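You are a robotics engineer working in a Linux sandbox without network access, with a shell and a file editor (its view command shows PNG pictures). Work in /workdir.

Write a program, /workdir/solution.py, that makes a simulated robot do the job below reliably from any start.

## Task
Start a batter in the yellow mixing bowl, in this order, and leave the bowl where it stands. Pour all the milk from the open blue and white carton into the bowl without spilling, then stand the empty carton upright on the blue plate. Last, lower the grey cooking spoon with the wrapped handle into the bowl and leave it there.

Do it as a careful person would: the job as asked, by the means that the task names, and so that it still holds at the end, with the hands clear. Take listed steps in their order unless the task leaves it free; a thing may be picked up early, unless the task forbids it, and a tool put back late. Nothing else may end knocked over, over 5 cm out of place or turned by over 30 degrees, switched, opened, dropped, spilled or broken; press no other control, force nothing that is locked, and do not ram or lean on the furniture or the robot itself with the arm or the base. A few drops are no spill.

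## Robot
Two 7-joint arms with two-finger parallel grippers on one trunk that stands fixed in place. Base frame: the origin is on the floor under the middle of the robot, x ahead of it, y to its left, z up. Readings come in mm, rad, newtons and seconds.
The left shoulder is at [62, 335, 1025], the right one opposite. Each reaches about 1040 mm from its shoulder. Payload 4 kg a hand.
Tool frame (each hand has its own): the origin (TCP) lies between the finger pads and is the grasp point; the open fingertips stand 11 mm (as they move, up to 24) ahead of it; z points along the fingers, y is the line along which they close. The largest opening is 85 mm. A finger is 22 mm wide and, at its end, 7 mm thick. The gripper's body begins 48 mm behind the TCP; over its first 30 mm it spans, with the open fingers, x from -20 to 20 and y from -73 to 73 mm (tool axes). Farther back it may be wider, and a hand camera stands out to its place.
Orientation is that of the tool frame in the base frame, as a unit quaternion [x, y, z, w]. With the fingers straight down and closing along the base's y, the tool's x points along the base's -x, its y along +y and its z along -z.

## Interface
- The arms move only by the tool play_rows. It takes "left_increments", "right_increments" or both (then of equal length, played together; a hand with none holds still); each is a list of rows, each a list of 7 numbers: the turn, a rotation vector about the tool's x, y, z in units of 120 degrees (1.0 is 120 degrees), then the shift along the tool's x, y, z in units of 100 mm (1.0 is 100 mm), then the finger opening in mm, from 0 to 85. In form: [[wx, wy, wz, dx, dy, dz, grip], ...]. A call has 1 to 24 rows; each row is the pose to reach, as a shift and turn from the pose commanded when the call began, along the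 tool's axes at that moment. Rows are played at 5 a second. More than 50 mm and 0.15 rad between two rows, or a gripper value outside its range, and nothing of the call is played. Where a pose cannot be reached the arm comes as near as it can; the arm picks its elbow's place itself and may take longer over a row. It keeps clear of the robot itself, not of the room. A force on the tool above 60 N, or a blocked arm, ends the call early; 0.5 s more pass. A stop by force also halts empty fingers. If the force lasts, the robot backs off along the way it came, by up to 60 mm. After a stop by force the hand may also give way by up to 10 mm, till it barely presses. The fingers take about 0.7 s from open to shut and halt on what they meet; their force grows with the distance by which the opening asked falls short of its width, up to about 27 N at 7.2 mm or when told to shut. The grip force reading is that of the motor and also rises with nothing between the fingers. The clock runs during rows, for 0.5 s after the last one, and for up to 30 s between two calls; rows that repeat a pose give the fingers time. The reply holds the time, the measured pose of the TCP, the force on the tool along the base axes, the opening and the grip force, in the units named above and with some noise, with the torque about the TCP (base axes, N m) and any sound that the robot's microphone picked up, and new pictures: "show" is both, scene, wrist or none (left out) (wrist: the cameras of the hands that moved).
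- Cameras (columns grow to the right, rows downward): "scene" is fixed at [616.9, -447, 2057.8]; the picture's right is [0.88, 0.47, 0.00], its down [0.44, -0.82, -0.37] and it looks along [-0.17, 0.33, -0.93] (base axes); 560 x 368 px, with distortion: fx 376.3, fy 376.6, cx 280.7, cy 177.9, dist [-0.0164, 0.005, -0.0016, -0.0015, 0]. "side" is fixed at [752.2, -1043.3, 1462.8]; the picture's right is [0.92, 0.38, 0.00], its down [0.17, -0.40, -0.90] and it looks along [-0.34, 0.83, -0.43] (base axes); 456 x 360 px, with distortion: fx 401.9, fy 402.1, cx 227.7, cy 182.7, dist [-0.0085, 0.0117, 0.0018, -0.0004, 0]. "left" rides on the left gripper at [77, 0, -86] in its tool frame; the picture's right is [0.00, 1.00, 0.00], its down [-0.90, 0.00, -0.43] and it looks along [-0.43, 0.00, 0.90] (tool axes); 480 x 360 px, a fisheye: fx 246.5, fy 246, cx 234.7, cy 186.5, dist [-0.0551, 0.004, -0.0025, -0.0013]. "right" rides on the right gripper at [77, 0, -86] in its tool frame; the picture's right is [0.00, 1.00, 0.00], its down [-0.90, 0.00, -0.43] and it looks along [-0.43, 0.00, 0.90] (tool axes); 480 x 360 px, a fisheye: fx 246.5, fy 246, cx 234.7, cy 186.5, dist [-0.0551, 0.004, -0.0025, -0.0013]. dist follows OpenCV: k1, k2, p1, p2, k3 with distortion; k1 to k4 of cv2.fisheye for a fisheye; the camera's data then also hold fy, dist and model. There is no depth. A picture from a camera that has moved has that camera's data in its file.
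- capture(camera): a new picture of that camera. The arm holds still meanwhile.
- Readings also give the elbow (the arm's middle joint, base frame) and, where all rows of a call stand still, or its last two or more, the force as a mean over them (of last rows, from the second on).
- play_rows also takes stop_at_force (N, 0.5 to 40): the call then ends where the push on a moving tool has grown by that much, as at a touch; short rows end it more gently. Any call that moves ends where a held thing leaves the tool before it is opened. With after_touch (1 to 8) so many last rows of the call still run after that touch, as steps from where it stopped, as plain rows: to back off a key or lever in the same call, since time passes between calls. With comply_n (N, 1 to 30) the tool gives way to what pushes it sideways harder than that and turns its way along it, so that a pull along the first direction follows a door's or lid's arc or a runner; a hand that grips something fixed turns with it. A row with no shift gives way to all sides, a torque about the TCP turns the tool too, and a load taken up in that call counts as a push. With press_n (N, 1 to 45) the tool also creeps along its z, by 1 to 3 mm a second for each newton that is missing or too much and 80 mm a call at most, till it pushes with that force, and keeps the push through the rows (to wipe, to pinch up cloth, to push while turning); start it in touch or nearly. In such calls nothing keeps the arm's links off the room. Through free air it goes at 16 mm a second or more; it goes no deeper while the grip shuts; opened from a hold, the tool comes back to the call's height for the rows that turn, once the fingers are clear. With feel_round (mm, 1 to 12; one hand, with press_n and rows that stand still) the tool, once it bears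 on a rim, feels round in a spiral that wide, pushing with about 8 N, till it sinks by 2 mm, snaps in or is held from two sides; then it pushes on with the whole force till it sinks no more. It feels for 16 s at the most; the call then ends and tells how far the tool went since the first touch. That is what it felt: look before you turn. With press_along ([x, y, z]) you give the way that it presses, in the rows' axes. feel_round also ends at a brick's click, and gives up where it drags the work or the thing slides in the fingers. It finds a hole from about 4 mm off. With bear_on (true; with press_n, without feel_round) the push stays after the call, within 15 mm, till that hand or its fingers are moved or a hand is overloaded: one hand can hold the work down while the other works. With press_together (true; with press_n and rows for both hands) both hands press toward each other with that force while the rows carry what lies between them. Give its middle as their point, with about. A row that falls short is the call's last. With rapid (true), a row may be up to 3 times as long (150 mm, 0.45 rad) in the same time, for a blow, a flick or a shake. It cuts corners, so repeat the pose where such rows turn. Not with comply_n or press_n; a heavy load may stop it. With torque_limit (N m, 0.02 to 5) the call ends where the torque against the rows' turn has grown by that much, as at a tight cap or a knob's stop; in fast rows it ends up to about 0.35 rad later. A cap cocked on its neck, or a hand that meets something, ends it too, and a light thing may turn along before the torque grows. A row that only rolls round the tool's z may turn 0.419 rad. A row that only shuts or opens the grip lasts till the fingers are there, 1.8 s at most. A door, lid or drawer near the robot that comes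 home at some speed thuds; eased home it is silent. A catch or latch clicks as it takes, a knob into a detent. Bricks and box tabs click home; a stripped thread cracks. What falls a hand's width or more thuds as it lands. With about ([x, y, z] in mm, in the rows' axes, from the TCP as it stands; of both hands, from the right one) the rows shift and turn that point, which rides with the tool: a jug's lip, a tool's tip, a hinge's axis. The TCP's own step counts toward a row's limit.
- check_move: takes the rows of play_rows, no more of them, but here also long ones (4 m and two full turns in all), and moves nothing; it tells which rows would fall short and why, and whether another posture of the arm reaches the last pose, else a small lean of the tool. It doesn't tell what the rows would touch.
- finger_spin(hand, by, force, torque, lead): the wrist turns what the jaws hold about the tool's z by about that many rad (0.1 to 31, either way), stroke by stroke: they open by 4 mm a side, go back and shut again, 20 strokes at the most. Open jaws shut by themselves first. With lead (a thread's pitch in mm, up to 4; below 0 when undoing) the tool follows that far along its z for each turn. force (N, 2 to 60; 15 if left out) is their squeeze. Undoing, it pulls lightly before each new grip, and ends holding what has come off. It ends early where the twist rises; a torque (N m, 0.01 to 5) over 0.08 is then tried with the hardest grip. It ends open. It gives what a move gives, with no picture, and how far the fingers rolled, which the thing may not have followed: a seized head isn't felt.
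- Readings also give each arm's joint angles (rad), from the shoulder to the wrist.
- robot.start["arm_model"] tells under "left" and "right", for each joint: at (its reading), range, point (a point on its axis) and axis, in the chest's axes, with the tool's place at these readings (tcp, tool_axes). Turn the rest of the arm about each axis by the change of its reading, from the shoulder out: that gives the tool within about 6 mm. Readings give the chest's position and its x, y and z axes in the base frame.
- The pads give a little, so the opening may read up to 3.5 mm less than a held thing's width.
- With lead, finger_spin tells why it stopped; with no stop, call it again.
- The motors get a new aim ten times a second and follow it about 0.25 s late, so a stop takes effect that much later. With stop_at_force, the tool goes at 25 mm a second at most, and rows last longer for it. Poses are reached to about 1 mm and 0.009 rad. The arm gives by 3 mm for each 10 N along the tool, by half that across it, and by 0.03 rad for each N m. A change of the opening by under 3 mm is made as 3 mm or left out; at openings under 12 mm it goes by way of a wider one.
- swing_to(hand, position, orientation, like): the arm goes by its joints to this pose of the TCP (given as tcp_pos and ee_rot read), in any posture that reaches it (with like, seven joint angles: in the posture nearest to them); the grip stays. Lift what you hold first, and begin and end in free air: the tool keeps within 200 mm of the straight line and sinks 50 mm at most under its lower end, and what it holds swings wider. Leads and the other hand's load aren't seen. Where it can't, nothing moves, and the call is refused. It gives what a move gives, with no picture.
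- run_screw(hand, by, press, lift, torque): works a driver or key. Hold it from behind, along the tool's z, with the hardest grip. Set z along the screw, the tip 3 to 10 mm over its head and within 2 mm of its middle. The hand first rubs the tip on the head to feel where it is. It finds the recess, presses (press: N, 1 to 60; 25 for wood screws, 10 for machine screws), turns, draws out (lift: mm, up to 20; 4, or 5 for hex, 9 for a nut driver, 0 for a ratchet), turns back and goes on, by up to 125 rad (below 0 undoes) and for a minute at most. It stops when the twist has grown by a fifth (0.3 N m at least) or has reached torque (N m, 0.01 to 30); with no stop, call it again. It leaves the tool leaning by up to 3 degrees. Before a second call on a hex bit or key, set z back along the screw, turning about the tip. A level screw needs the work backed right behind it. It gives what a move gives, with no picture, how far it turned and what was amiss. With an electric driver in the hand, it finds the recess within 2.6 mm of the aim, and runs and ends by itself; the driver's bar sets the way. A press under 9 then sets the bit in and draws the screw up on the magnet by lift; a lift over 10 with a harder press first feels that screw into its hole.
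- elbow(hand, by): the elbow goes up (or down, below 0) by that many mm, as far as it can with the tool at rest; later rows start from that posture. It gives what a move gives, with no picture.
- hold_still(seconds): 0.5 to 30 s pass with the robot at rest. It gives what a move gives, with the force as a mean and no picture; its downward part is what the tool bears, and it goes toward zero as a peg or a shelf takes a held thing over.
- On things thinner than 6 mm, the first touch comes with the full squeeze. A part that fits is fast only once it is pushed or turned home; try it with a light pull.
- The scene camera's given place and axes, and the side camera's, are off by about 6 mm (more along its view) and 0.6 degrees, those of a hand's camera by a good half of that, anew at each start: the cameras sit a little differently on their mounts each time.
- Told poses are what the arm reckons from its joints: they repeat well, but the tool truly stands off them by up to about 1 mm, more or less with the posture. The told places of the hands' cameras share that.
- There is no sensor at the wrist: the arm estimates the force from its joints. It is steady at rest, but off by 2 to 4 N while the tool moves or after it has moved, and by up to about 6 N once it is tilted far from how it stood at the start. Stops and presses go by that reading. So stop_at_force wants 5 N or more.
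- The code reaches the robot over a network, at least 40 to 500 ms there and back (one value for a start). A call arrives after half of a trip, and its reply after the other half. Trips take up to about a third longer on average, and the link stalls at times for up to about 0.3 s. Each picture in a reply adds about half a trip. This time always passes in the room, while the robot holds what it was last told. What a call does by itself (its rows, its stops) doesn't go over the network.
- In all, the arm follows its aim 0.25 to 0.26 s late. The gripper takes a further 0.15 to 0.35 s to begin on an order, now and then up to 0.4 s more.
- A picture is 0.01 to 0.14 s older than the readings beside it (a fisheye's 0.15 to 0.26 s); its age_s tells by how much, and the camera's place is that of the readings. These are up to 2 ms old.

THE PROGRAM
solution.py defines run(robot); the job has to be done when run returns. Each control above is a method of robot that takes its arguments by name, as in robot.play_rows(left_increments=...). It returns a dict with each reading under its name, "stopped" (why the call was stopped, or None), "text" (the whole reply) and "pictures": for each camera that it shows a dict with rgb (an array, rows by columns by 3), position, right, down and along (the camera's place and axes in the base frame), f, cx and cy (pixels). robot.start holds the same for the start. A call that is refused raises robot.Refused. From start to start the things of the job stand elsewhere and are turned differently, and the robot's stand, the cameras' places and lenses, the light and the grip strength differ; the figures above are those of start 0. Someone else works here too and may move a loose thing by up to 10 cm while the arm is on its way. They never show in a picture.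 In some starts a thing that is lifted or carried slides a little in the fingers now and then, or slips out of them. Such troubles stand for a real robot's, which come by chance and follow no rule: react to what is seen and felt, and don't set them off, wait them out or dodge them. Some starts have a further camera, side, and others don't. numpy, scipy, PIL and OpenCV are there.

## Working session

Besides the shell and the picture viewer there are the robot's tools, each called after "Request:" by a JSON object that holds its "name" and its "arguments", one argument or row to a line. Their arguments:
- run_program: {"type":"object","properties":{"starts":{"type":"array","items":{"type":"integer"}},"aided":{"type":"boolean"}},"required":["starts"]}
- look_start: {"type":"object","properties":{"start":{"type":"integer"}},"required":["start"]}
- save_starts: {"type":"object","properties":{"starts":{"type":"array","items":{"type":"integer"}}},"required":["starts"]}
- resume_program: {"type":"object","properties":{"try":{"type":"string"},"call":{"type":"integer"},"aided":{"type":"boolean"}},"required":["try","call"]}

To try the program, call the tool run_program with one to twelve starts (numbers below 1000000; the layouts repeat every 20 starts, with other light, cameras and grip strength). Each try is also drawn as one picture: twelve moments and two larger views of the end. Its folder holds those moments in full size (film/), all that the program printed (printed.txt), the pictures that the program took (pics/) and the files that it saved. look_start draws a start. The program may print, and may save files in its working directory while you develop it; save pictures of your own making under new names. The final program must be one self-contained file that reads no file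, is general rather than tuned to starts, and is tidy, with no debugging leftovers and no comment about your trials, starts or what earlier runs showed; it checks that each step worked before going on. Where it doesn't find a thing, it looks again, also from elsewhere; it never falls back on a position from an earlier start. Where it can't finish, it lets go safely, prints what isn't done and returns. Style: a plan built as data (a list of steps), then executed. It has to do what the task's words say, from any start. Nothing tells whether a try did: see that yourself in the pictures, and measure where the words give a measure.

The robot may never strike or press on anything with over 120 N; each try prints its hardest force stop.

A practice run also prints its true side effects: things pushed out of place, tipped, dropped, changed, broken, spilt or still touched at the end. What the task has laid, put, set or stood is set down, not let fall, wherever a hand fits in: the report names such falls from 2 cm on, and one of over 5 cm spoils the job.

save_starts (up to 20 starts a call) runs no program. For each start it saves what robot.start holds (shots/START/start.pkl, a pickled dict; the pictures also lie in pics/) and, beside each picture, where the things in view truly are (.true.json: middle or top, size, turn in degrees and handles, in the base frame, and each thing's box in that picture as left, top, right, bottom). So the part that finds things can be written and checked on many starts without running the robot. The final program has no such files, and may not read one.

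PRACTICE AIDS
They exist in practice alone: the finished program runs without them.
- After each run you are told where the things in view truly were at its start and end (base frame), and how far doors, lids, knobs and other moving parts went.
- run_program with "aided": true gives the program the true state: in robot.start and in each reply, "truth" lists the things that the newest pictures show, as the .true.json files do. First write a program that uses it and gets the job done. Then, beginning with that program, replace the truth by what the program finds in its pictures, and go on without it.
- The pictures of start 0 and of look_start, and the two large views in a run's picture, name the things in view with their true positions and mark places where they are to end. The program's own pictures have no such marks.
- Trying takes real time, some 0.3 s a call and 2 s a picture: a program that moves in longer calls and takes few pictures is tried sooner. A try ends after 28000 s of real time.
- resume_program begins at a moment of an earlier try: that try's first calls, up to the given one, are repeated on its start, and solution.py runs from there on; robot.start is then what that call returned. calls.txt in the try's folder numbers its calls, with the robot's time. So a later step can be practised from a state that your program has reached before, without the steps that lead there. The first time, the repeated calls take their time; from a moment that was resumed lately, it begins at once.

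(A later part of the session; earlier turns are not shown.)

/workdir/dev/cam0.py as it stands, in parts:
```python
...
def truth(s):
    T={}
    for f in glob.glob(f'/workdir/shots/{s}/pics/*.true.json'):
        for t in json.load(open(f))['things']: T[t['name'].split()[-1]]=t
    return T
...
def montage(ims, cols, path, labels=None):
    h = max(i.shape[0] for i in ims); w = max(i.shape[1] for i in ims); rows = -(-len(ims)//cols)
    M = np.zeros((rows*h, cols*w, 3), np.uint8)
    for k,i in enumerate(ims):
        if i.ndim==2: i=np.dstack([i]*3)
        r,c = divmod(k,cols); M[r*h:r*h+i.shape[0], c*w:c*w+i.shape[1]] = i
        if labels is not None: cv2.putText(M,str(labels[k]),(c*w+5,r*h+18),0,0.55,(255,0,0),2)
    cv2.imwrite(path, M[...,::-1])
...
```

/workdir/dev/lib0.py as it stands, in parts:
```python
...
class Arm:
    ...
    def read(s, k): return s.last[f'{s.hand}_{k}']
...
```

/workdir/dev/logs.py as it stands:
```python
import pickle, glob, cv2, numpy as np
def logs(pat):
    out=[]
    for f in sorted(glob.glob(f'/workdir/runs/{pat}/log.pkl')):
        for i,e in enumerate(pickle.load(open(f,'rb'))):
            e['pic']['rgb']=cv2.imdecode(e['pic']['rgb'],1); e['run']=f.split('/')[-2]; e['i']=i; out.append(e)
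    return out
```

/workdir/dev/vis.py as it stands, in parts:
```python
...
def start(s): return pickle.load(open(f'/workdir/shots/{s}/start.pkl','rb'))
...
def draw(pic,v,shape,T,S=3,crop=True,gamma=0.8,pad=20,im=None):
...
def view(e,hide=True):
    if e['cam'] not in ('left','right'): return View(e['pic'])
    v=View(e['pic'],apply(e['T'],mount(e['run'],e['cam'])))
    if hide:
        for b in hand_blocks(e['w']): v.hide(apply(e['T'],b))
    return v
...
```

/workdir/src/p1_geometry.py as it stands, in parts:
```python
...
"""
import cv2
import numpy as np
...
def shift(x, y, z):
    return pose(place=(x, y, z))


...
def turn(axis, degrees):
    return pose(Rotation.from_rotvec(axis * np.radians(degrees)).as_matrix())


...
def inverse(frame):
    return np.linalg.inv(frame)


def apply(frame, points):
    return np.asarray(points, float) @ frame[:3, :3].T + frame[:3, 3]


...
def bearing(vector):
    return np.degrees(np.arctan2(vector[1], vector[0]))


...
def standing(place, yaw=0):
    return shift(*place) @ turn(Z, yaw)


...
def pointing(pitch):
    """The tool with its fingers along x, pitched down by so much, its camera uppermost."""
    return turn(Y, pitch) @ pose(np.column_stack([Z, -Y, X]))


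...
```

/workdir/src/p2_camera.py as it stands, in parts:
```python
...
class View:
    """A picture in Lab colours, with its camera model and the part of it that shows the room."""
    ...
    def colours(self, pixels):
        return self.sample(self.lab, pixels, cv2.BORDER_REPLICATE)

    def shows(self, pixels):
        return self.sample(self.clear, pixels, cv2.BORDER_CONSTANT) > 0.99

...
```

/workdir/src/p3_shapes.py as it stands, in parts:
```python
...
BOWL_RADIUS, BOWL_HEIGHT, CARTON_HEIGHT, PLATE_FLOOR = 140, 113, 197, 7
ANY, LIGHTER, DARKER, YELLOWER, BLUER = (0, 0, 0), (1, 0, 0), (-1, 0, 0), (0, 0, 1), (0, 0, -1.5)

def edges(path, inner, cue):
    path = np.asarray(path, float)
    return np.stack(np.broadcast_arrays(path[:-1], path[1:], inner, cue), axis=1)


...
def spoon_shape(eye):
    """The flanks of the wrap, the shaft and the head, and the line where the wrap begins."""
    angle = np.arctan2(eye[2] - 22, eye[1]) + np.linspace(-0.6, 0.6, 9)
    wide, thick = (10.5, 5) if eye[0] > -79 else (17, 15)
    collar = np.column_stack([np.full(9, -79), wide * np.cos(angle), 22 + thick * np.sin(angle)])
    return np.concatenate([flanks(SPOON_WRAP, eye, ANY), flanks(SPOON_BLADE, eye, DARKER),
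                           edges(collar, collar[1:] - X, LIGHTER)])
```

View /workdir/pics/z.png

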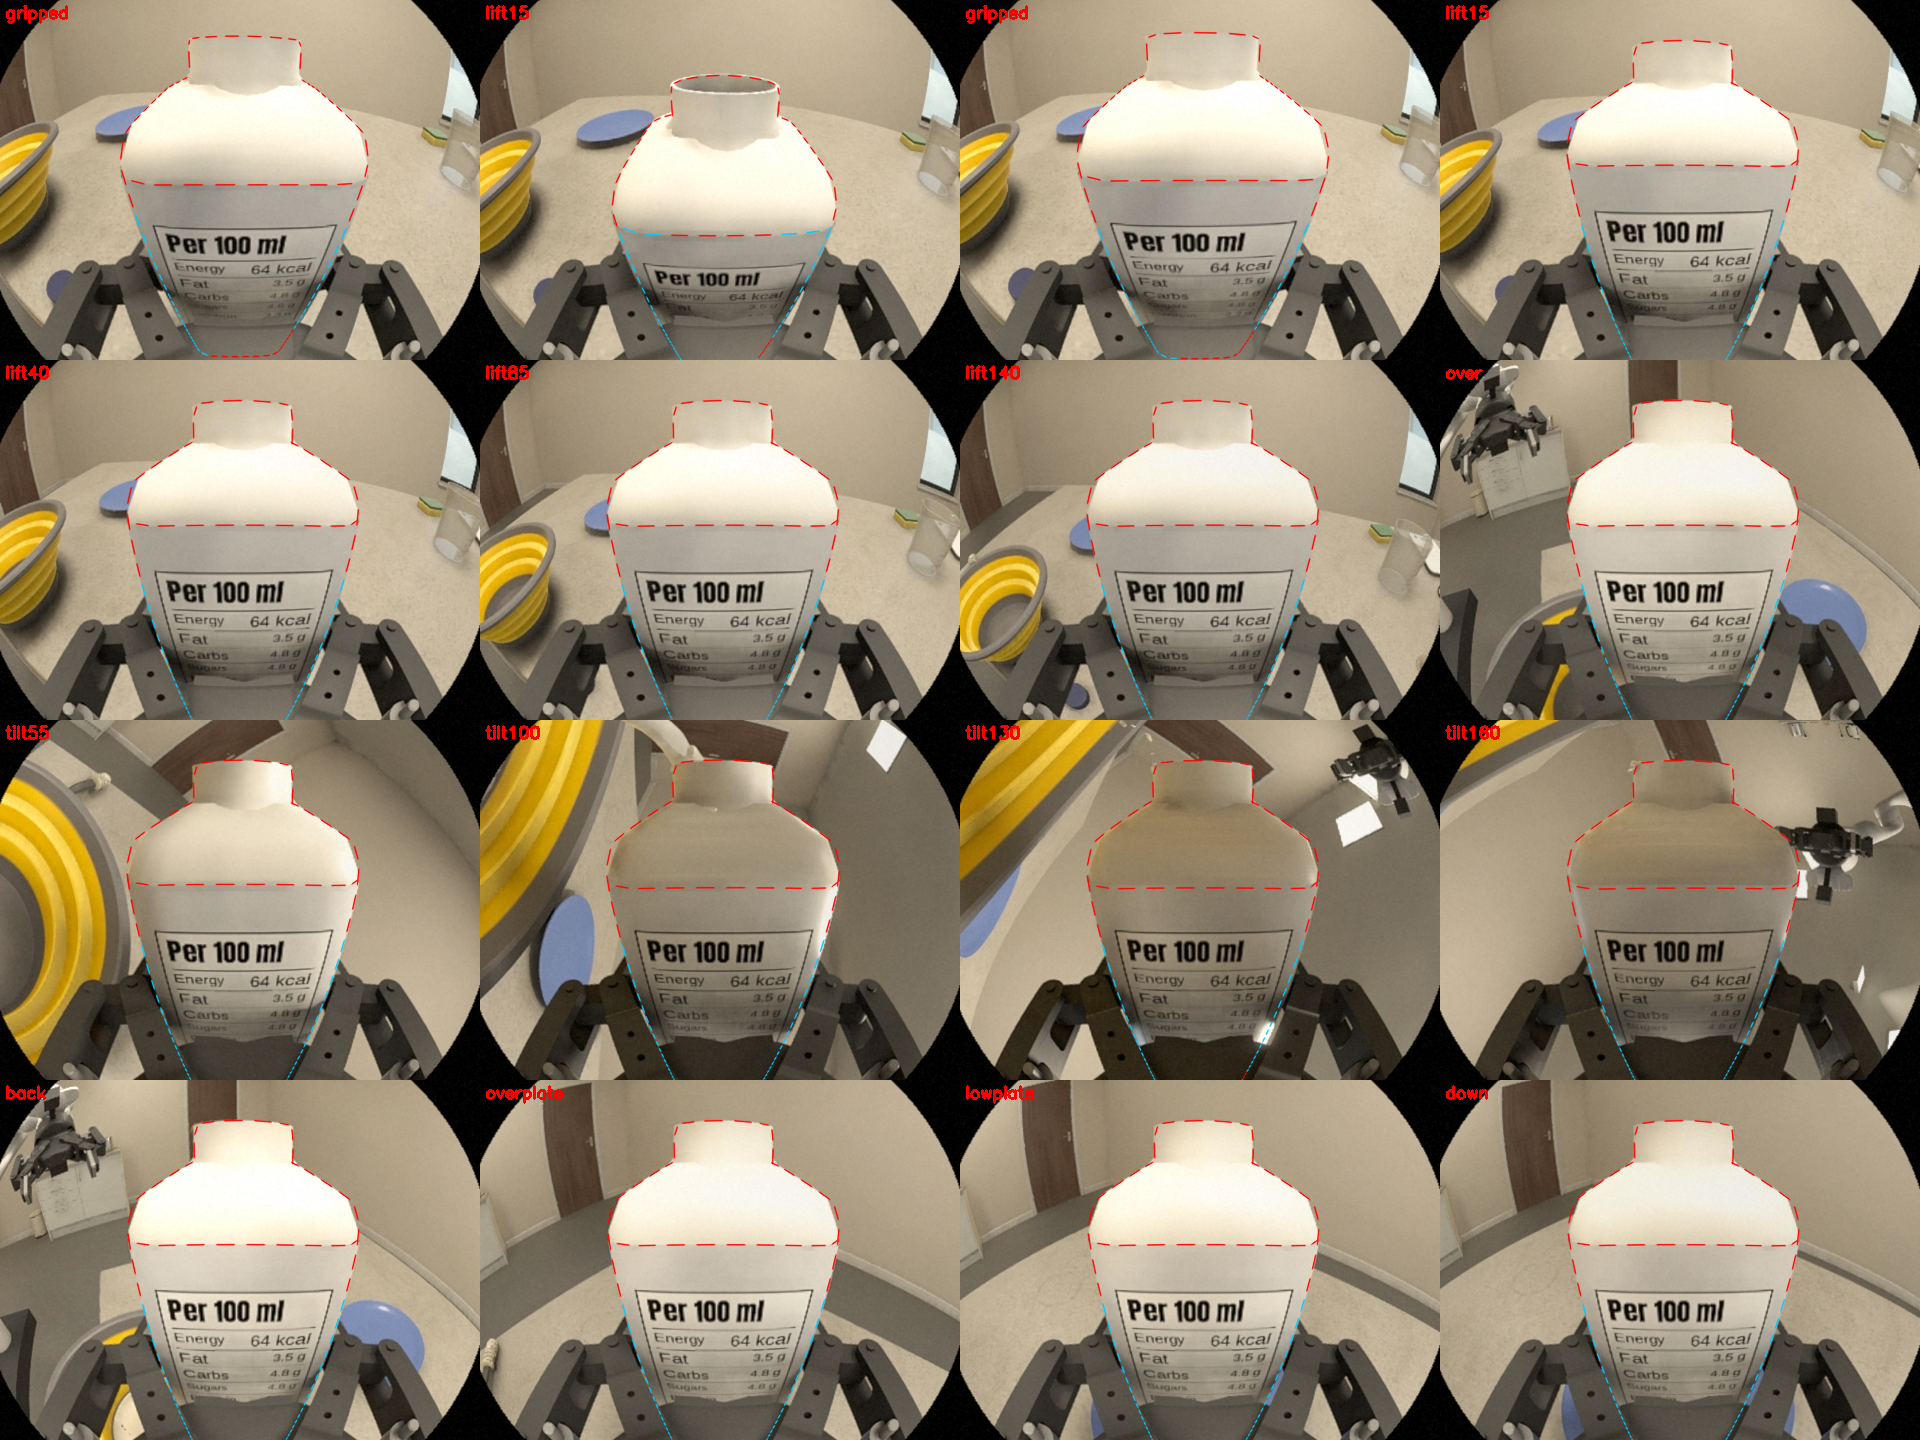

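```bash
cd /workdir/dev; cat > t16.py <<'E'
from vis import *
L=logs('009*')
Gs=shift(-115,0,24)@pointing(80)
ims=[];lab=[]
for e in L:
    if e['cam']=='left' and e['tag'] in('sgrip','sin','sseat') and e['run'] in('009_start0','009_start3','009_start4'):
        v=view(e); T=e['T']@inverse(Gs); F,q=fit(v,spoon_shape,T,(4,1,3,0,3,1),(-115,0,24))
        ims.append(draw(e['pic'],v,spoon_shape,F,S=3,crop=False)[380:1000,520:900]); lab.append(e['tag'])
montage(ims,5,'../pics/z.png',lab)
E
time python t16.py
```

```text
real	0m3.170s
user	0m2.801s
sys	0m0.343s
```

View /workdir/pics/z.png

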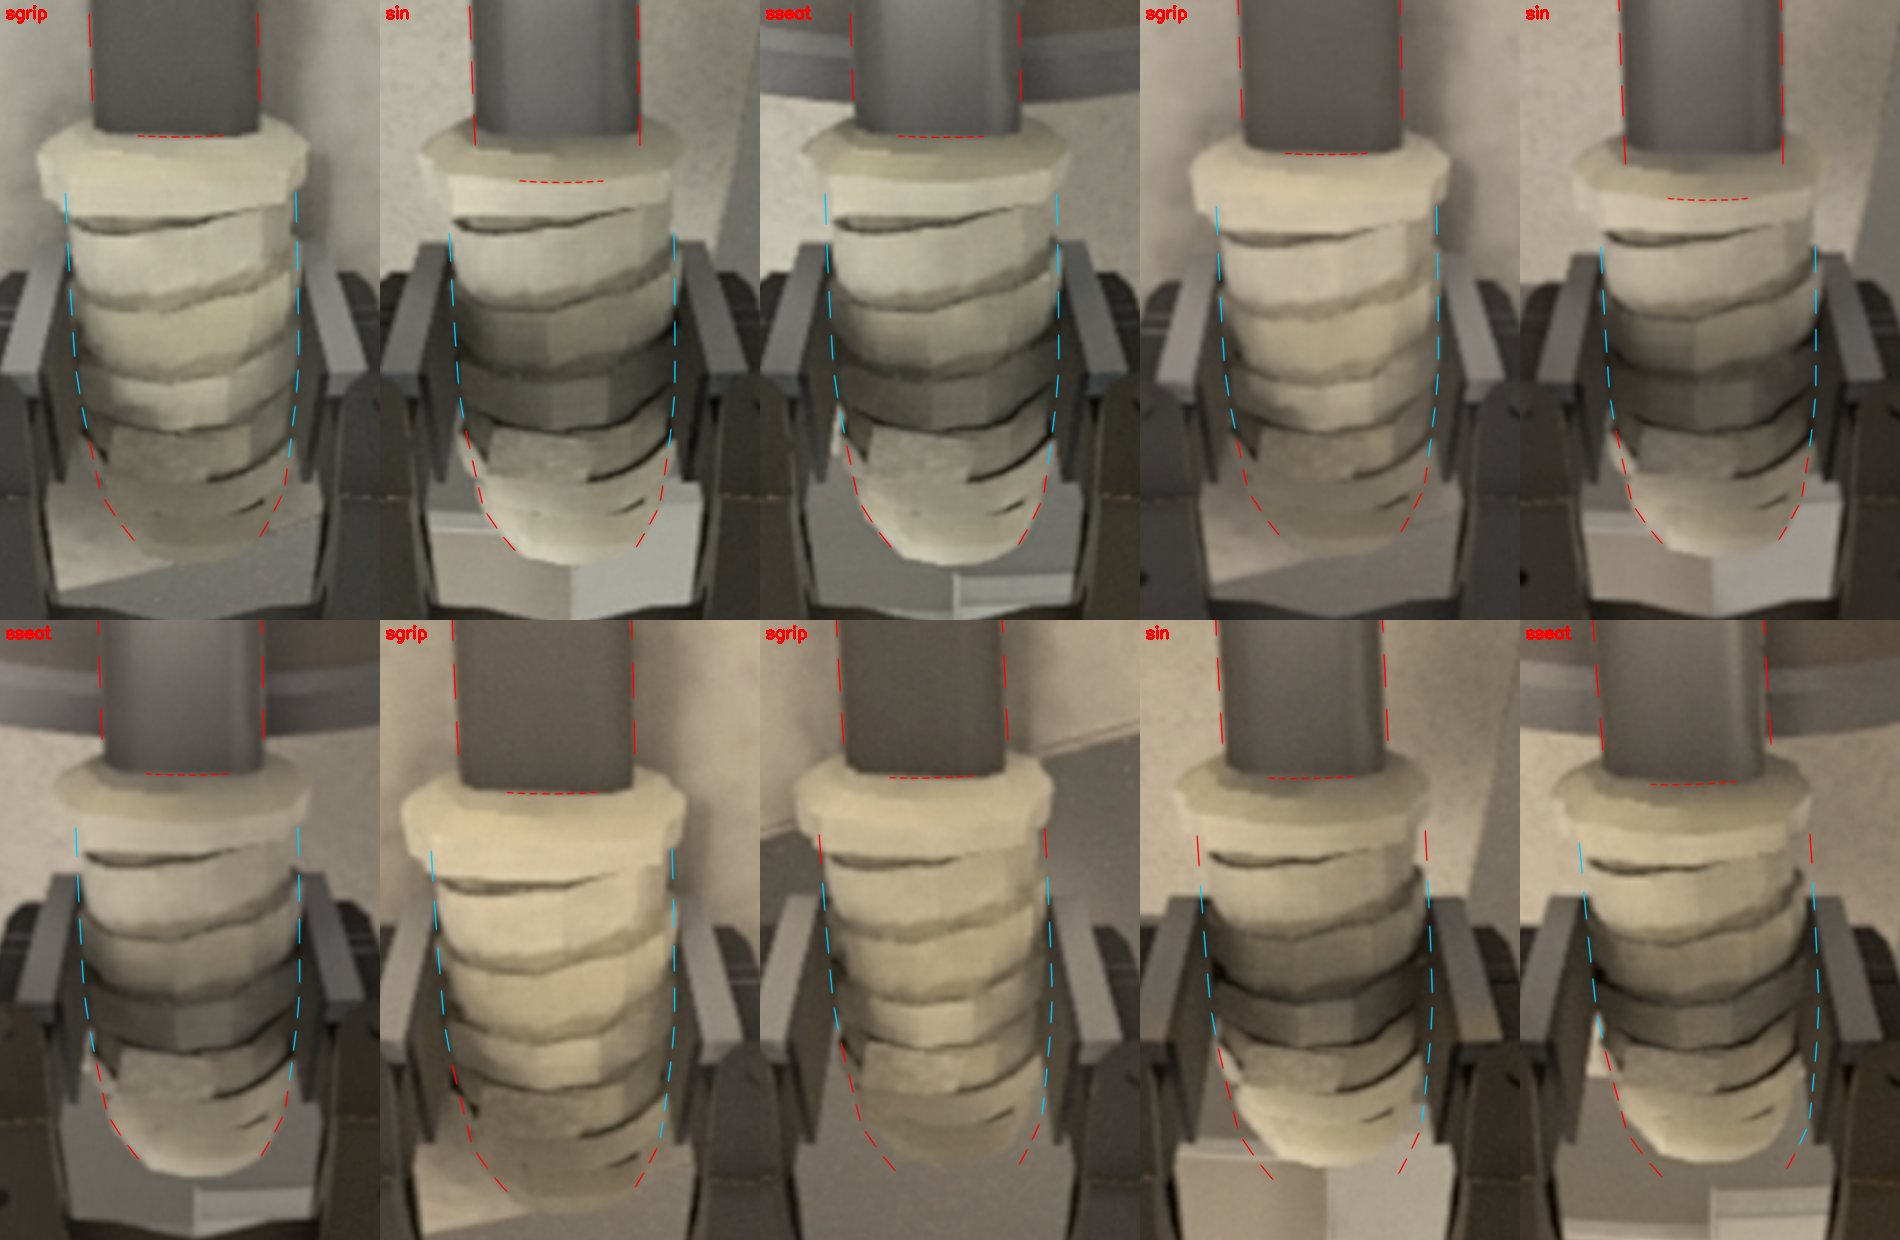

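```bash
cd /workdir; python - <<'E'
s=open('src/p3_shapes.py').read()
s=s.replace("edges(collar, collar[1:] - X, LIGHTER)","edges(collar, collar[1:] - X, CREAMIER)")
s=s.replace("ANY, LIGHTER, DARKER, YELLOWER, BLUER = (0, 0, 0), (1, 0, 0), (-1, 0, 0), (0, 0, 1), (0, 0, -1.5)",
"ANY, LIGHTER, DARKER = (0, 0, 0), (1, 0, 0), (-1, 0, 0)\nYELLOWER, BLUER, CREAMIER = (0, 0, 1), (0, 0, -1.5), (0.2, 0, 3)")
open('src/p3_shapes.py','w').write(s)
E
cat > src/p4_things.py <<'E'


# ---------------------------------------------------------------- finding things
# A pattern tells how a thing looks from above: a list of (area, other area, how they differ).

def bowl_pattern(x, y):
    r = np.hypot(x, y)
    wall = (r > 95) & (r < 118)
    return [(wall, r < 65, YELLOWER), (wall, (r > 132) & (r < 150), YELLOWER)]


def plate_pattern(x, y):
    r = np.hypot(x, y)
    return [((r > 60) & (r < 94), (r > 106) & (r < 125), BLUER)]


def carton_pattern(x, y):
    r, box = np.hypot(x, y), np.maximum(abs(x), abs(y))
    top = (box < 31) & (r > 20)
    return [(top, r < 12, LIGHTER), (top, (box > 38) & (box < 50), LIGHTER)]


def spoon_pattern(x, y):
    def patch(back, front, right, left):
        return (x > back) & (x < front) & (y > right) & (y < left)

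    shaft = patch(-72, 50, -7, 7)
    return [(shaft, patch(-72, 50, 18, 32), DARKER), (shaft, patch(-72, 50, -32, -18), DARKER),
            (patch(-150, -88, -12, 12), shaft, (0.6, 0, 0)), (patch(-150, -88, -12, 12), patch(70, 130, -18, 18), (0.6, 0, 0))]


class Thing(NamedTuple):
    name: str
    shape: Callable
    pattern: Callable
    level: float        # the height at which the pattern is seen
    contrast: float     # the least that the pattern must show
    yaws: range         # the turns that look different


BOWL = Thing("bowl", bowl_shape, bowl_pattern, 80, 15, range(1))
PLATE = Thing("plate", plate_shape, plate_pattern, 18, 15, range(1))
CARTON = Thing("carton", carton_shape, carton_pattern, 185, 3, range(0, 90, 15))
SPOON = Thing("spoon", spoon_shape, spoon_pattern, 25, 4, range(0, 360, 8))


def unsure(thing, mm, height=0):
    """The spread of a thing that stands on the worktop and is known to within some mm."""
    return mm, mm, height, 0, 0, (min(mm, 12) * 60 / len(thing.yaws) ** 0.5 / 30 if len(thing.yaws) > 1 else 0)


def candidates(view, thing, middle, reach, cell=4):
    """The likeliest poses of a thing within reach of a place on the worktop, by its pattern."""
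    def square(radius):
        marks = np.arange(-(radius // cell), radius // cell + 1) * cell
        return np.stack(np.meshgrid(marks, marks, [0], indexing="ij"), -1)[:, :, 0]

    places, spots = square(reach + 160) + middle, square(160)
    pixels = view.pixels(places + thing.level * Z)
    plan, seen = view.colours(pixels), view.shows(pixels)
    if not seen.any():
        return []
    plan[~seen] = np.median(plan[seen], axis=0)
    scores = []
    for yaw in thing.yaws:
        x, y, _ = np.moveaxis(apply(turn(Z, -yaw), spots), -1, 0)
        scores.append(np.min([cv2.filter2D(plan @ np.float32(cue), -1, a / a.sum() - b / b.sum())
                              for a, b, cue in thing.pattern(x, y)], axis=0))
    score = np.max(scores, axis=0) * (np.linalg.norm(places - middle, axis=2) < reach)
    peaks = np.argwhere((score == cv2.dilate(score, np.ones((15, 15)))) & (score > thing.contrast))
    return [(standing(places[i, j], thing.yaws[np.argmax([s[i, j] for s in scores])]), score[i, j])
            for i, j in sorted(peaks, key=lambda peak: -score[tuple(peak)])[:4]]
E
sed -i 's/^import cv2/from typing import Callable, NamedTuple\n\nimport cv2/' src/p1_geometry.py
cd dev; cat > t17.py <<'E'
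from vis import *
import time
for th in (BOWL,PLATE,CARTON,SPOON):
  print(th.name)
  for s in range(20):
    d=start(s); v=View(d['pictures']['scene']); t=truth(s)[th.name]; t0=time.time()
    C=candidates(v,th,np.array([700,-100,850]),700); t1=time.time()-t0; o=''
    for T,sc in C:
        F,q=fit(v,th.shape,T,(6,6,0,0,0,{'carton':8,'spoon':3}.get(th.name,0)))
        dy=(bearing(F[:3,0])-t['yaw']+45)%90-45 if th is CARTON else (bearing(F[:3,0])-t['yaw']+180)%360-180 if th is SPOON else 0
        o+=f' | {(F[:2,3]-t["centre"][:2]).round()} {dy:.0f} s{sc:.0f} q{q:.2f}'
    print(s,f'{t1:.2f}',o)
E
python t17.py; python t15.py | grep " s[a-z]"
```

```text
bowl
0 0.08  | [-8.  1.] 0 s56 q1.00
1 0.09  | [-12. -10.] 0 s59 q0.99
2 0.08  | [18. -1.] 0 s58 q0.98
3 0.09  | [ 5. 20.] 0 s56 q1.00
4 0.08  | [-10. -18.] 0 s53 q1.00
5 0.08  | [-7. -5.] 0 s55 q0.97
6 0.11  | [  7. -16.] 0 s52 q1.00
7 0.08  | [ -5. -16.] 0 s63 q0.99
8 0.09  | [-2.  2.] 0 s45 q1.00
9 0.08  | [ 0. 12.] 0 s49 q0.98
10 0.08  | [-9. -6.] 0 s57 q1.00
11 0.12  | [-19.   2.] 0 s50 q0.97
12 0.10  | [-22. -14.] 0 s57 q0.98
13 0.09  | [  3. -13.] 0 s54 q0.98
14 0.08  | [2. 4.] 0 s57 q0.99
15 0.08  | [4. 3.] 0 s63 q1.00
16 0.09  | [-4.  5.] 0 s55 q0.98
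17 0.09  | [8. 0.] 0 s52 q1.00
18 0.09  | [-3.  1.] 0 s57 q1.00
19 0.07  | [2. 0.] 0 s54 q0.99
plate
0 0.05  | [-6.  6.] 0 s55 q1.00 | [-265.  211.] 0 s52 q0.44 | [-449.   66.] 0 s15 q0.19
1 0.07  | [-398.   98.] 0 s60 q0.40 | [-14.  -8.] 0 s56 q1.00 | [-517. -107.] 0 s15 q0.19 | [-581.  -55.] 0 s15 q0.19
2 0.07  | [21.  2.] 0 s56 q1.00 | [-329.  379.] 0 s54 q0.46 | [-255.  599.] 0 s15 q0.19
3 0.07  | [-321.    7.] 0 s56 q0.40 | [ 1. 19.] 0 s53 q1.00 | [-89.  18.] 0 s16 q0.10
4 0.06  | [-388.   15.] 0 s56 q0.35 | [ -9. -19.] 0 s53 q1.00
5 0.06  | [-8.  0.] 0 s55 q1.00 | [-355.  224.] 0 s50 q0.31
6 0.06  | [  7. -13.] 0 s51 q1.00 | [-294.   66.] 0 s49 q0.42
7 0.07  | [ -4. -12.] 0 s60 q1.00 | [-263.  328.] 0 s55 q0.54 | [-182.  544.] 0 s16 q0.15 | [-456.  472.] 0 s16 q0.10
8 0.07  | [-359.   -7.] 0 s46 q0.62 | [-3. -2.] 0 s45 q1.00
9 0.10  | [-280.  302.] 0 s50 q0.38 | [ 2. 12.] 0 s50 q1.00
10 0.05  | [-7. -5.] 0 s56 q1.00 | [-197.  445.] 0 s52 q0.48
11 0.07  | [-18.   3.] 0 s54 q1.00 | [-374.  389.] 0 s46 q0.35
12 0.08  | [-390.  137.] 0 s57 q0.38 | [-25. -11.] 0 s54 q1.00
13 0.07  | [-293.   32.] 0 s59 q0.31 | [  5. -12.] 0 s53 q1.00 | [-69. -17.] 0 s18 q0.17
14 0.07  | [-342.  239.] 0 s58 q0.48 | [1. 3.] 0 s55 q1.00
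15 0.07  | [-277.  134.] 0 s63 q0.42 | [2. 3.] 0 s62 q1.00 | [-85.  14.] 0 s19 q0.15 | [-457.   -7.] 0 s17 q0.15
16 0.04  | [-6.  1.] 0 s56 q1.00 | [-425.   20.] 0 s52 q0.58 | [-588. -125.] 0 s16 q0.19 | [-520. -172.] 0 s15 q0.12
17 0.06  | [2. 7.] 0 s52 q1.00 | [-384.  425.] 0 s51 q0.44
18 0.05  | [-394.  331.] 0 s58 q0.44 | [-2.  6.] 0 s55 q1.00
19 0.06  | [0. 1.] 0 s51 q1.00 | [-425.  222.] 0 s50 q0.46
carton
0 0.23  | [-2.  3.] 2 s29 q0.98 | [-69. 242.] -4 s15 q0.29 | [-103.  329.] 31 s10 q0.35 | [-73. 155.] 20 s10 q0.37
1 0.25  | [-11.  -8.] 1 s26 q1.00 | [-163.  176.] 2 s15 q0.39 | [-486.  568.] -24 s14 q0.44 | [-24. 276.] 25 s10 q0.32
2 0.24  | [19.  0.] 1 s27 q0.82 | [-76. 294.] 16 s14 q0.44 | [301.  92.] -19 s11 q0.50 | [-100.  371.] -32 s10 q0.40
3 0.25  | [-2. 19.] -2 s24 q0.98 | [-310.  131.] 24 s13 q0.32 | [-647.  498.] -1 s13 q0.36 | [-758.   87.] -33 s9 q0.38
4 0.25  | [-11. -19.] 1 s28 q0.98 | [-60. -10.] -10 s14 q0.48 | [-52. 237.] -35 s13 q0.48 | [-461.  650.] 38 s10 q0.32
5 0.24  | [-3. -1.] 2 s26 q1.00 | [-67. 254.] 10 s14 q0.24 | [-45.   0.] 15 s10 q0.48 | [ -5. -46.] 14 s9 q0.34
6 0.23  | [  7. -14.] 1 s37 q0.84 | [  2. -60.] 7 s12 q0.39 | [  4. 137.] -13 s12 q0.40 | [-181.  528.] -30 s11 q0.33
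7 0.22  | [ -2. -12.] 1 s24 q1.00 | [-77. 289.] 15 s15 q0.47 | [205. 137.] 8 s12 q0.49 | [-82. 351.] -12 s11 q0.28
8 0.26  | [-7. -1.] -0 s21 q0.87 | [-229.  270.] -10 s12 q0.33 | [-596.  610.] -25 s8 q0.38 | [-636.  643.] -13 s8 q0.51
9 0.24  | [ 1. 10.] 1 s24 q0.82 | [-44.  -4.] -32 s16 q0.39 | [-43. 293.] -41 s12 q0.23 | [-64. 367.] -6 s9 q0.28
10 0.26  | [-7. -5.] 0 s26 q1.00 | [-45.  -5.] 7 s13 q0.45 | [-50. 285.] 5 s13 q0.43 | [-231.  109.] 13 s12 q0.36
11 0.24  | [-17.   2.] 1 s21 q0.84 | [-33. 335.] 19 s13 q0.44 | [-263.  678.] 21 s10 q0.24 | [-32. -40.] 22 s10 q0.38
12 0.25  | [-19. -10.] -1 s26 q0.84 | [-112.  195.] 28 s14 q0.41 | [-548.  536.] -30 s12 q0.31 | [261. 217.] 1 s10 q0.44
13 0.23  | [  5. -16.] 1 s23 q0.93 | [-290.  228.] -13 s14 q0.34 | [-38. -23.] -9 s10 q0.36 | [-141.  339.] -14 s9 q0.27
14 0.26  | [0. 4.] 0 s20 q0.86 | [-146.  284.] -41 s15 q0.36 | [-341.  659.] -23 s12 q0.32 | [-162.  359.] -6 s11 q0.27
15 0.21  | [2. 4.] -0 s24 q0.98 | [-35. 201.] -40 s17 q0.41 | [-430.  162.] 27 s14 q0.32 | [-38.  36.] -28 s13 q0.38
16 0.24  | [-6.  4.] 0 s23 q0.95 | [-204.  103.] 43 s13 q0.30 | [-57. 533.] -34 s9 q0.32 | [-214.  161.] -41 s9 q0.28
17 0.22  | [7. 7.] -1 s26 q1.00 | [-69. 273.] 7 s14 q0.36 | [-430.  558.] 22 s10 q0.35 | [-98. 332.] -35 s9 q0.41
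18 0.24  | [-2.  3.] 2 s28 q0.87 | [-116.  190.] 4 s14 q0.36 | [-439.  533.] -10 s13 q0.38 | [293.  28.] 31 s11 q0.49
19 0.27  | [-0.  1.] -0 s25 q0.89 | [-190.  297.] 6 s13 q0.35 | [-545.  667.] -8 s13 q0.46 | [-522.  597.] -24 s10 q0.28
spoon
0 3.06  | [-19. -23.] -174 s15 q0.45 | [-14.   2.] 1 s15 q0.77 | [-214. -471.] -179 s13 q0.29 | [ -93. -108.] -54 s13 q0.42
1 3.02  | [-15. -12.] -0 s20 q0.86 | [-357.   -9.] 33 s17 q0.38 | [-379. -565.] -160 s14 q0.46 | [-109. -136.] -43 s14 q0.40
2 3.13  | [-196.   56.] 57 s17 q0.46 | [16. -1.] -0 s17 q0.82 | [-136.   51.] -30 s17 q0.19 | [-91. 111.] 41 s15 q0.26
3 3.09  | [-563. -495.] 131 s26 q0.35 | [-369. -480.] 31 s19 q0.43 | [ 5. 18.] -1 s17 q0.85 | [-347.  -17.] 34 s15 q0.35
4 3.14  | [-11. -20.] -0 s17 q0.82 | [-470.   32.] 54 s16 q0.39 | [-492.   82.] 39 s14 q0.29 | [-382.    3.] 28 s14 q0.33
5 3.10  | [-10.  -6.] 0 s15 q0.75 | [ -92. -108.] -48 s12 q0.37 | [-463.   58.] 57 s12 q0.49 | [-361. -627.] -159 s11 q0.49
6 3.06  | [-488. -290.] -109 s26 q0.18 | [-505. -529.] 119 s19 q0.29 | [-331. -147.] -160 s18 q0.29 | [  4. -18.] 0 s15 q0.79
7 3.11  | [ -7. -19.] 0 s17 q0.79 | [-11. -35.] -176 s17 q0.60 | [ -78. -127.] -58 s14 q0.39 | [-332.  -17.] 26 s13 q0.32
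8 3.13  | [-454.   -0.] 98 s14 q0.29 | [-1.  1.] -1 s13 q0.83 | [-362. -638.] -160 s11 q0.49 | [ -86. -110.] -48 s10 q0.34
9 3.09  | [-206.   75.] 55 s17 q0.51 | [-1. 15.] -0 s15 q0.79 | [-107.   93.] -59 s14 q0.29 | [-342. -569.] 26 s14 q0.25
10 3.06  | [-580. -389.] -129 s29 q0.41 | [-483. -560.] 83 s24 q0.29 | [-389. -274.] -158 s23 q0.37 | [-225.   60.] 55 s19 q0.51
11 3.03  | [-457.   42.] 59 s20 q0.46 | [-388.   -2.] 30 s15 q0.33 | [-21.   3.] 0 s15 q0.80 | [-353.  118.] 60 s13 q0.29
12 3.16  | [-511.  -34.] 101 s21 q0.33 | [-26. -19.] 0 s17 q0.85 | [-429. -657.] -160 s13 q0.49 | [ -98. -128.] -50 s13 q0.36
13 3.17  | [  1. -12.] -0 s17 q0.86 | [-368.  -41.] 31 s16 q0.37 | [-364. -174.] 22 s13 q0.67 | [ -74. -111.] -37 s13 q0.24
14 3.10  | [-136.   21.] 9 s21 q0.38 | [2. 4.] -1 s17 q0.80 | [-220.   27.] 52 s14 q0.55 | [-54. -77.] 160 s13 q0.49
15 2.98  | [-413.   65.] 39 s22 q0.32 | [4. 2.] -0 s20 q0.80 | [-440.  112.] 61 s19 q0.51 | [-353.   84.] 28 s16 q0.38
16 3.06  | [-3.  4.] -1 s15 q0.77 | [-15. -40.] -172 s14 q0.48 | [-182. -425.] 7 s14 q0.31 | [-312. -561.] -161 s14 q0.45
17 2.98  | [ 6. -4.] -0 s16 q0.83 | [-360. -208.] 25 s14 q0.50 | [-430.  -41.] 32 s14 q0.21 | [-340.   30.] 56 s13 q0.39
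18 2.90  | [-6.  0.] 0 s17 q0.81 | [-345.  -44.] 33 s14 q0.36 | [-519. -557.] 99 s13 q0.31 | [-44. -72.] 159 s13 q0.38
19 2.93  | [-478.   21.] 90 s22 q0.40 | [ 1. -0.] -0 s16 q0.80 | [ 646. -489.] -174 s14 q0.06 | [-204. -434.] -1 s14 q0.33
009_start0 sgrip [ 0.   0.2 -1.5  0.   0.7  0.2] 0.89 centre fit [-0.1  0.7 15. ] true [-0.9  0.6 16.9] w 36.0
009_start0 slift15 [ 0.1  0.7 -0.5 -0.   1.4 -0.1] 0.94 centre fit [-0.1  0.5 14.8] true [-0.4 -0.5 17.2] w 36.0
009_start0 slift150 [ 0.2  0.5 -0.4  0.   1.5 -0.2] 0.97 centre fit [ 0.   0.1 14.7] true [ 0.2 -0.2 16.7] w 36.0
009_start0 sover [ 0.2  0.5 -0.3 -0.   1.6 -0.2] 0.97 centre fit [-0.1  0.1 14.6] true [-0.7 -0.5 16.4] w 36.0
009_start0 sin [ 0.   0.3 -0.6 -0.   1.6 -0.2] 0.97 centre fit [-0.2 -0.1 14.3] true [ 0.  -0.3 15.6] w 35.7
009_start0 sseat [ 0.2  0.3 -0.4 -0.   1.8 -0.2] 0.91 centre fit [-0.1 -0.1 13.9] true [-0.9 -1.  16.2] w 35.7
009_start1 sgrip [ 0.   0.2 -0.4 -0.   1.4  0.2] 0.89 centre fit [-0.1  0.6 14.9] true [ 0.4 -0.  17.6] w 36.1
009_start1 slift15 [ 0.   0.2 -0.4  0.   1.2  0.1] 0.97 centre fit [-0.1  0.5 15.2] true [-0.3  0.1 18.1] w 36.1
009_start1 slift150 [ 0.4  0.1 -0.3  0.   1.   0. ] 0.97 centre fit [ 0.3  0.1 15.7] true [ 0.3  0.3 17.3] w 36.1
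009_start1 sover [ 0.1  0.2 -0.1  0.   1.4 -0.1] 0.97 centre fit [-0.1  0.  15. ] true [ 0.6 -0.1 17.5] w 36.1
009_start1 sin [-2.7  0.2 -1.7 -0.   0.  -0.1] 0.94 centre fit [-2.7  0.  16.3] true [ 0.3  0.2 17.3] w 36.1
009_start1 sseat [ 0.2  0.  -0.3 -0.   1.4 -0.1] 0.94 centre fit [ 0.1 -0.1 14.9] true [ 0.4  0.1 17.4] w 36.1
009_start3 sgrip [ 0.5  0.8 -1.5 -0.   0.1 -0.1] 0.84 centre fit [ 0.5  0.7 16.3] true [ 0.7 -0.1 17.9] w 36.0
009_start3 slift15 [ 0.7  0.7 -1.  -0.   0.3 -0.1] 0.97 centre fit [ 0.7  0.5 16.5] true [ 0.   0.1 18.4] w 36.0
009_start3 slift150 [ 0.8  0.5 -1.  -0.   0.3  0.1] 0.97 centre fit [ 0.7  0.6 16.4] true [ 0.6  0.8 18.7] w 36.0
009_start3 sover [ 0.8  0.7 -0.5  0.   0.4 -0.1] 0.97 centre fit [ 0.8  0.5 16.6] true [ 0.6 -0.5 18.1] w 36.0
009_start3 sin [ 0.8  0.6 -0.7 -0.   0.3 -0.1] 0.92 centre fit [ 0.8  0.3 16.7] true [ 1.1 -0.3 18.2] w 36.0
009_start3 sseat [ 0.5  0.6 -0.4 -0.   0.4 -0.1] 0.89 centre fit [ 0.5  0.4 16.8] true [ 0.7  0.1 18.4] w 36.0
009_start4 sgrip [ 0.3  0.1 -0.8 -0.   0.8  0.1] 0.91 centre fit [ 0.2  0.4 15.6] true [-0.2 -0.2 17. ] w 36.0
009_start4 slift15 [ 1.   0.1 -4.2 -0.   2.8 -1.2] 0.94 centre fit [ 0.6 -2.3  8.3] true [-0.3 -2.   9.5] w 36.0
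009_start4 slift150 [ 0.2  1.3 -4.5 -0.  -3.5 -1.7] 0.34 centre fit [ 0.3 -2.  20.5] true [ -46.2   -9.6 -144.7] w 0.0
009_start4 sgrip [ 0.7 -0.2 -7.3  0.   1.6  1.1] 0.83 centre fit [0.5 2.  7.5] true [-0.5  0.7 12.9] w 35.6
009_start4 slift15 [  0.2   0.1 -11.7  -0.   -1.6   0.8] 0.89 centre fit [0.3 1.6 9.5] true [ 0.2  0.4 12.2] w 35.6
009_start4 slift150 [  0.4   0.2 -11.5  -0.   -1.7   0.7] 0.92 centre fit [0.5 1.7 9.9] true [ 0.   0.2 11.8] w 35.6
009_start4 sover [ 1.1 -0.3 -7.   0.   1.7  1. ] 0.81 centre fit [0.8 1.7 7.5] true [ 0.7  0.3 12.3] w 35.6
009_start4 sin [ 1.2 -0.5 -4.1 -0.   3.9  1.3] 0.76 centre fit [0.5 2.1 6. ] true [ 0.5  1.  11.7] w 35.6
009_start4 sseat [ 0.4 -1.2 -5.9  0.   0.4  2. ] 0.68 centre fit [ 0.3  2.8 11.3] true [-0.2  1.6 15.8] w 35.6
```

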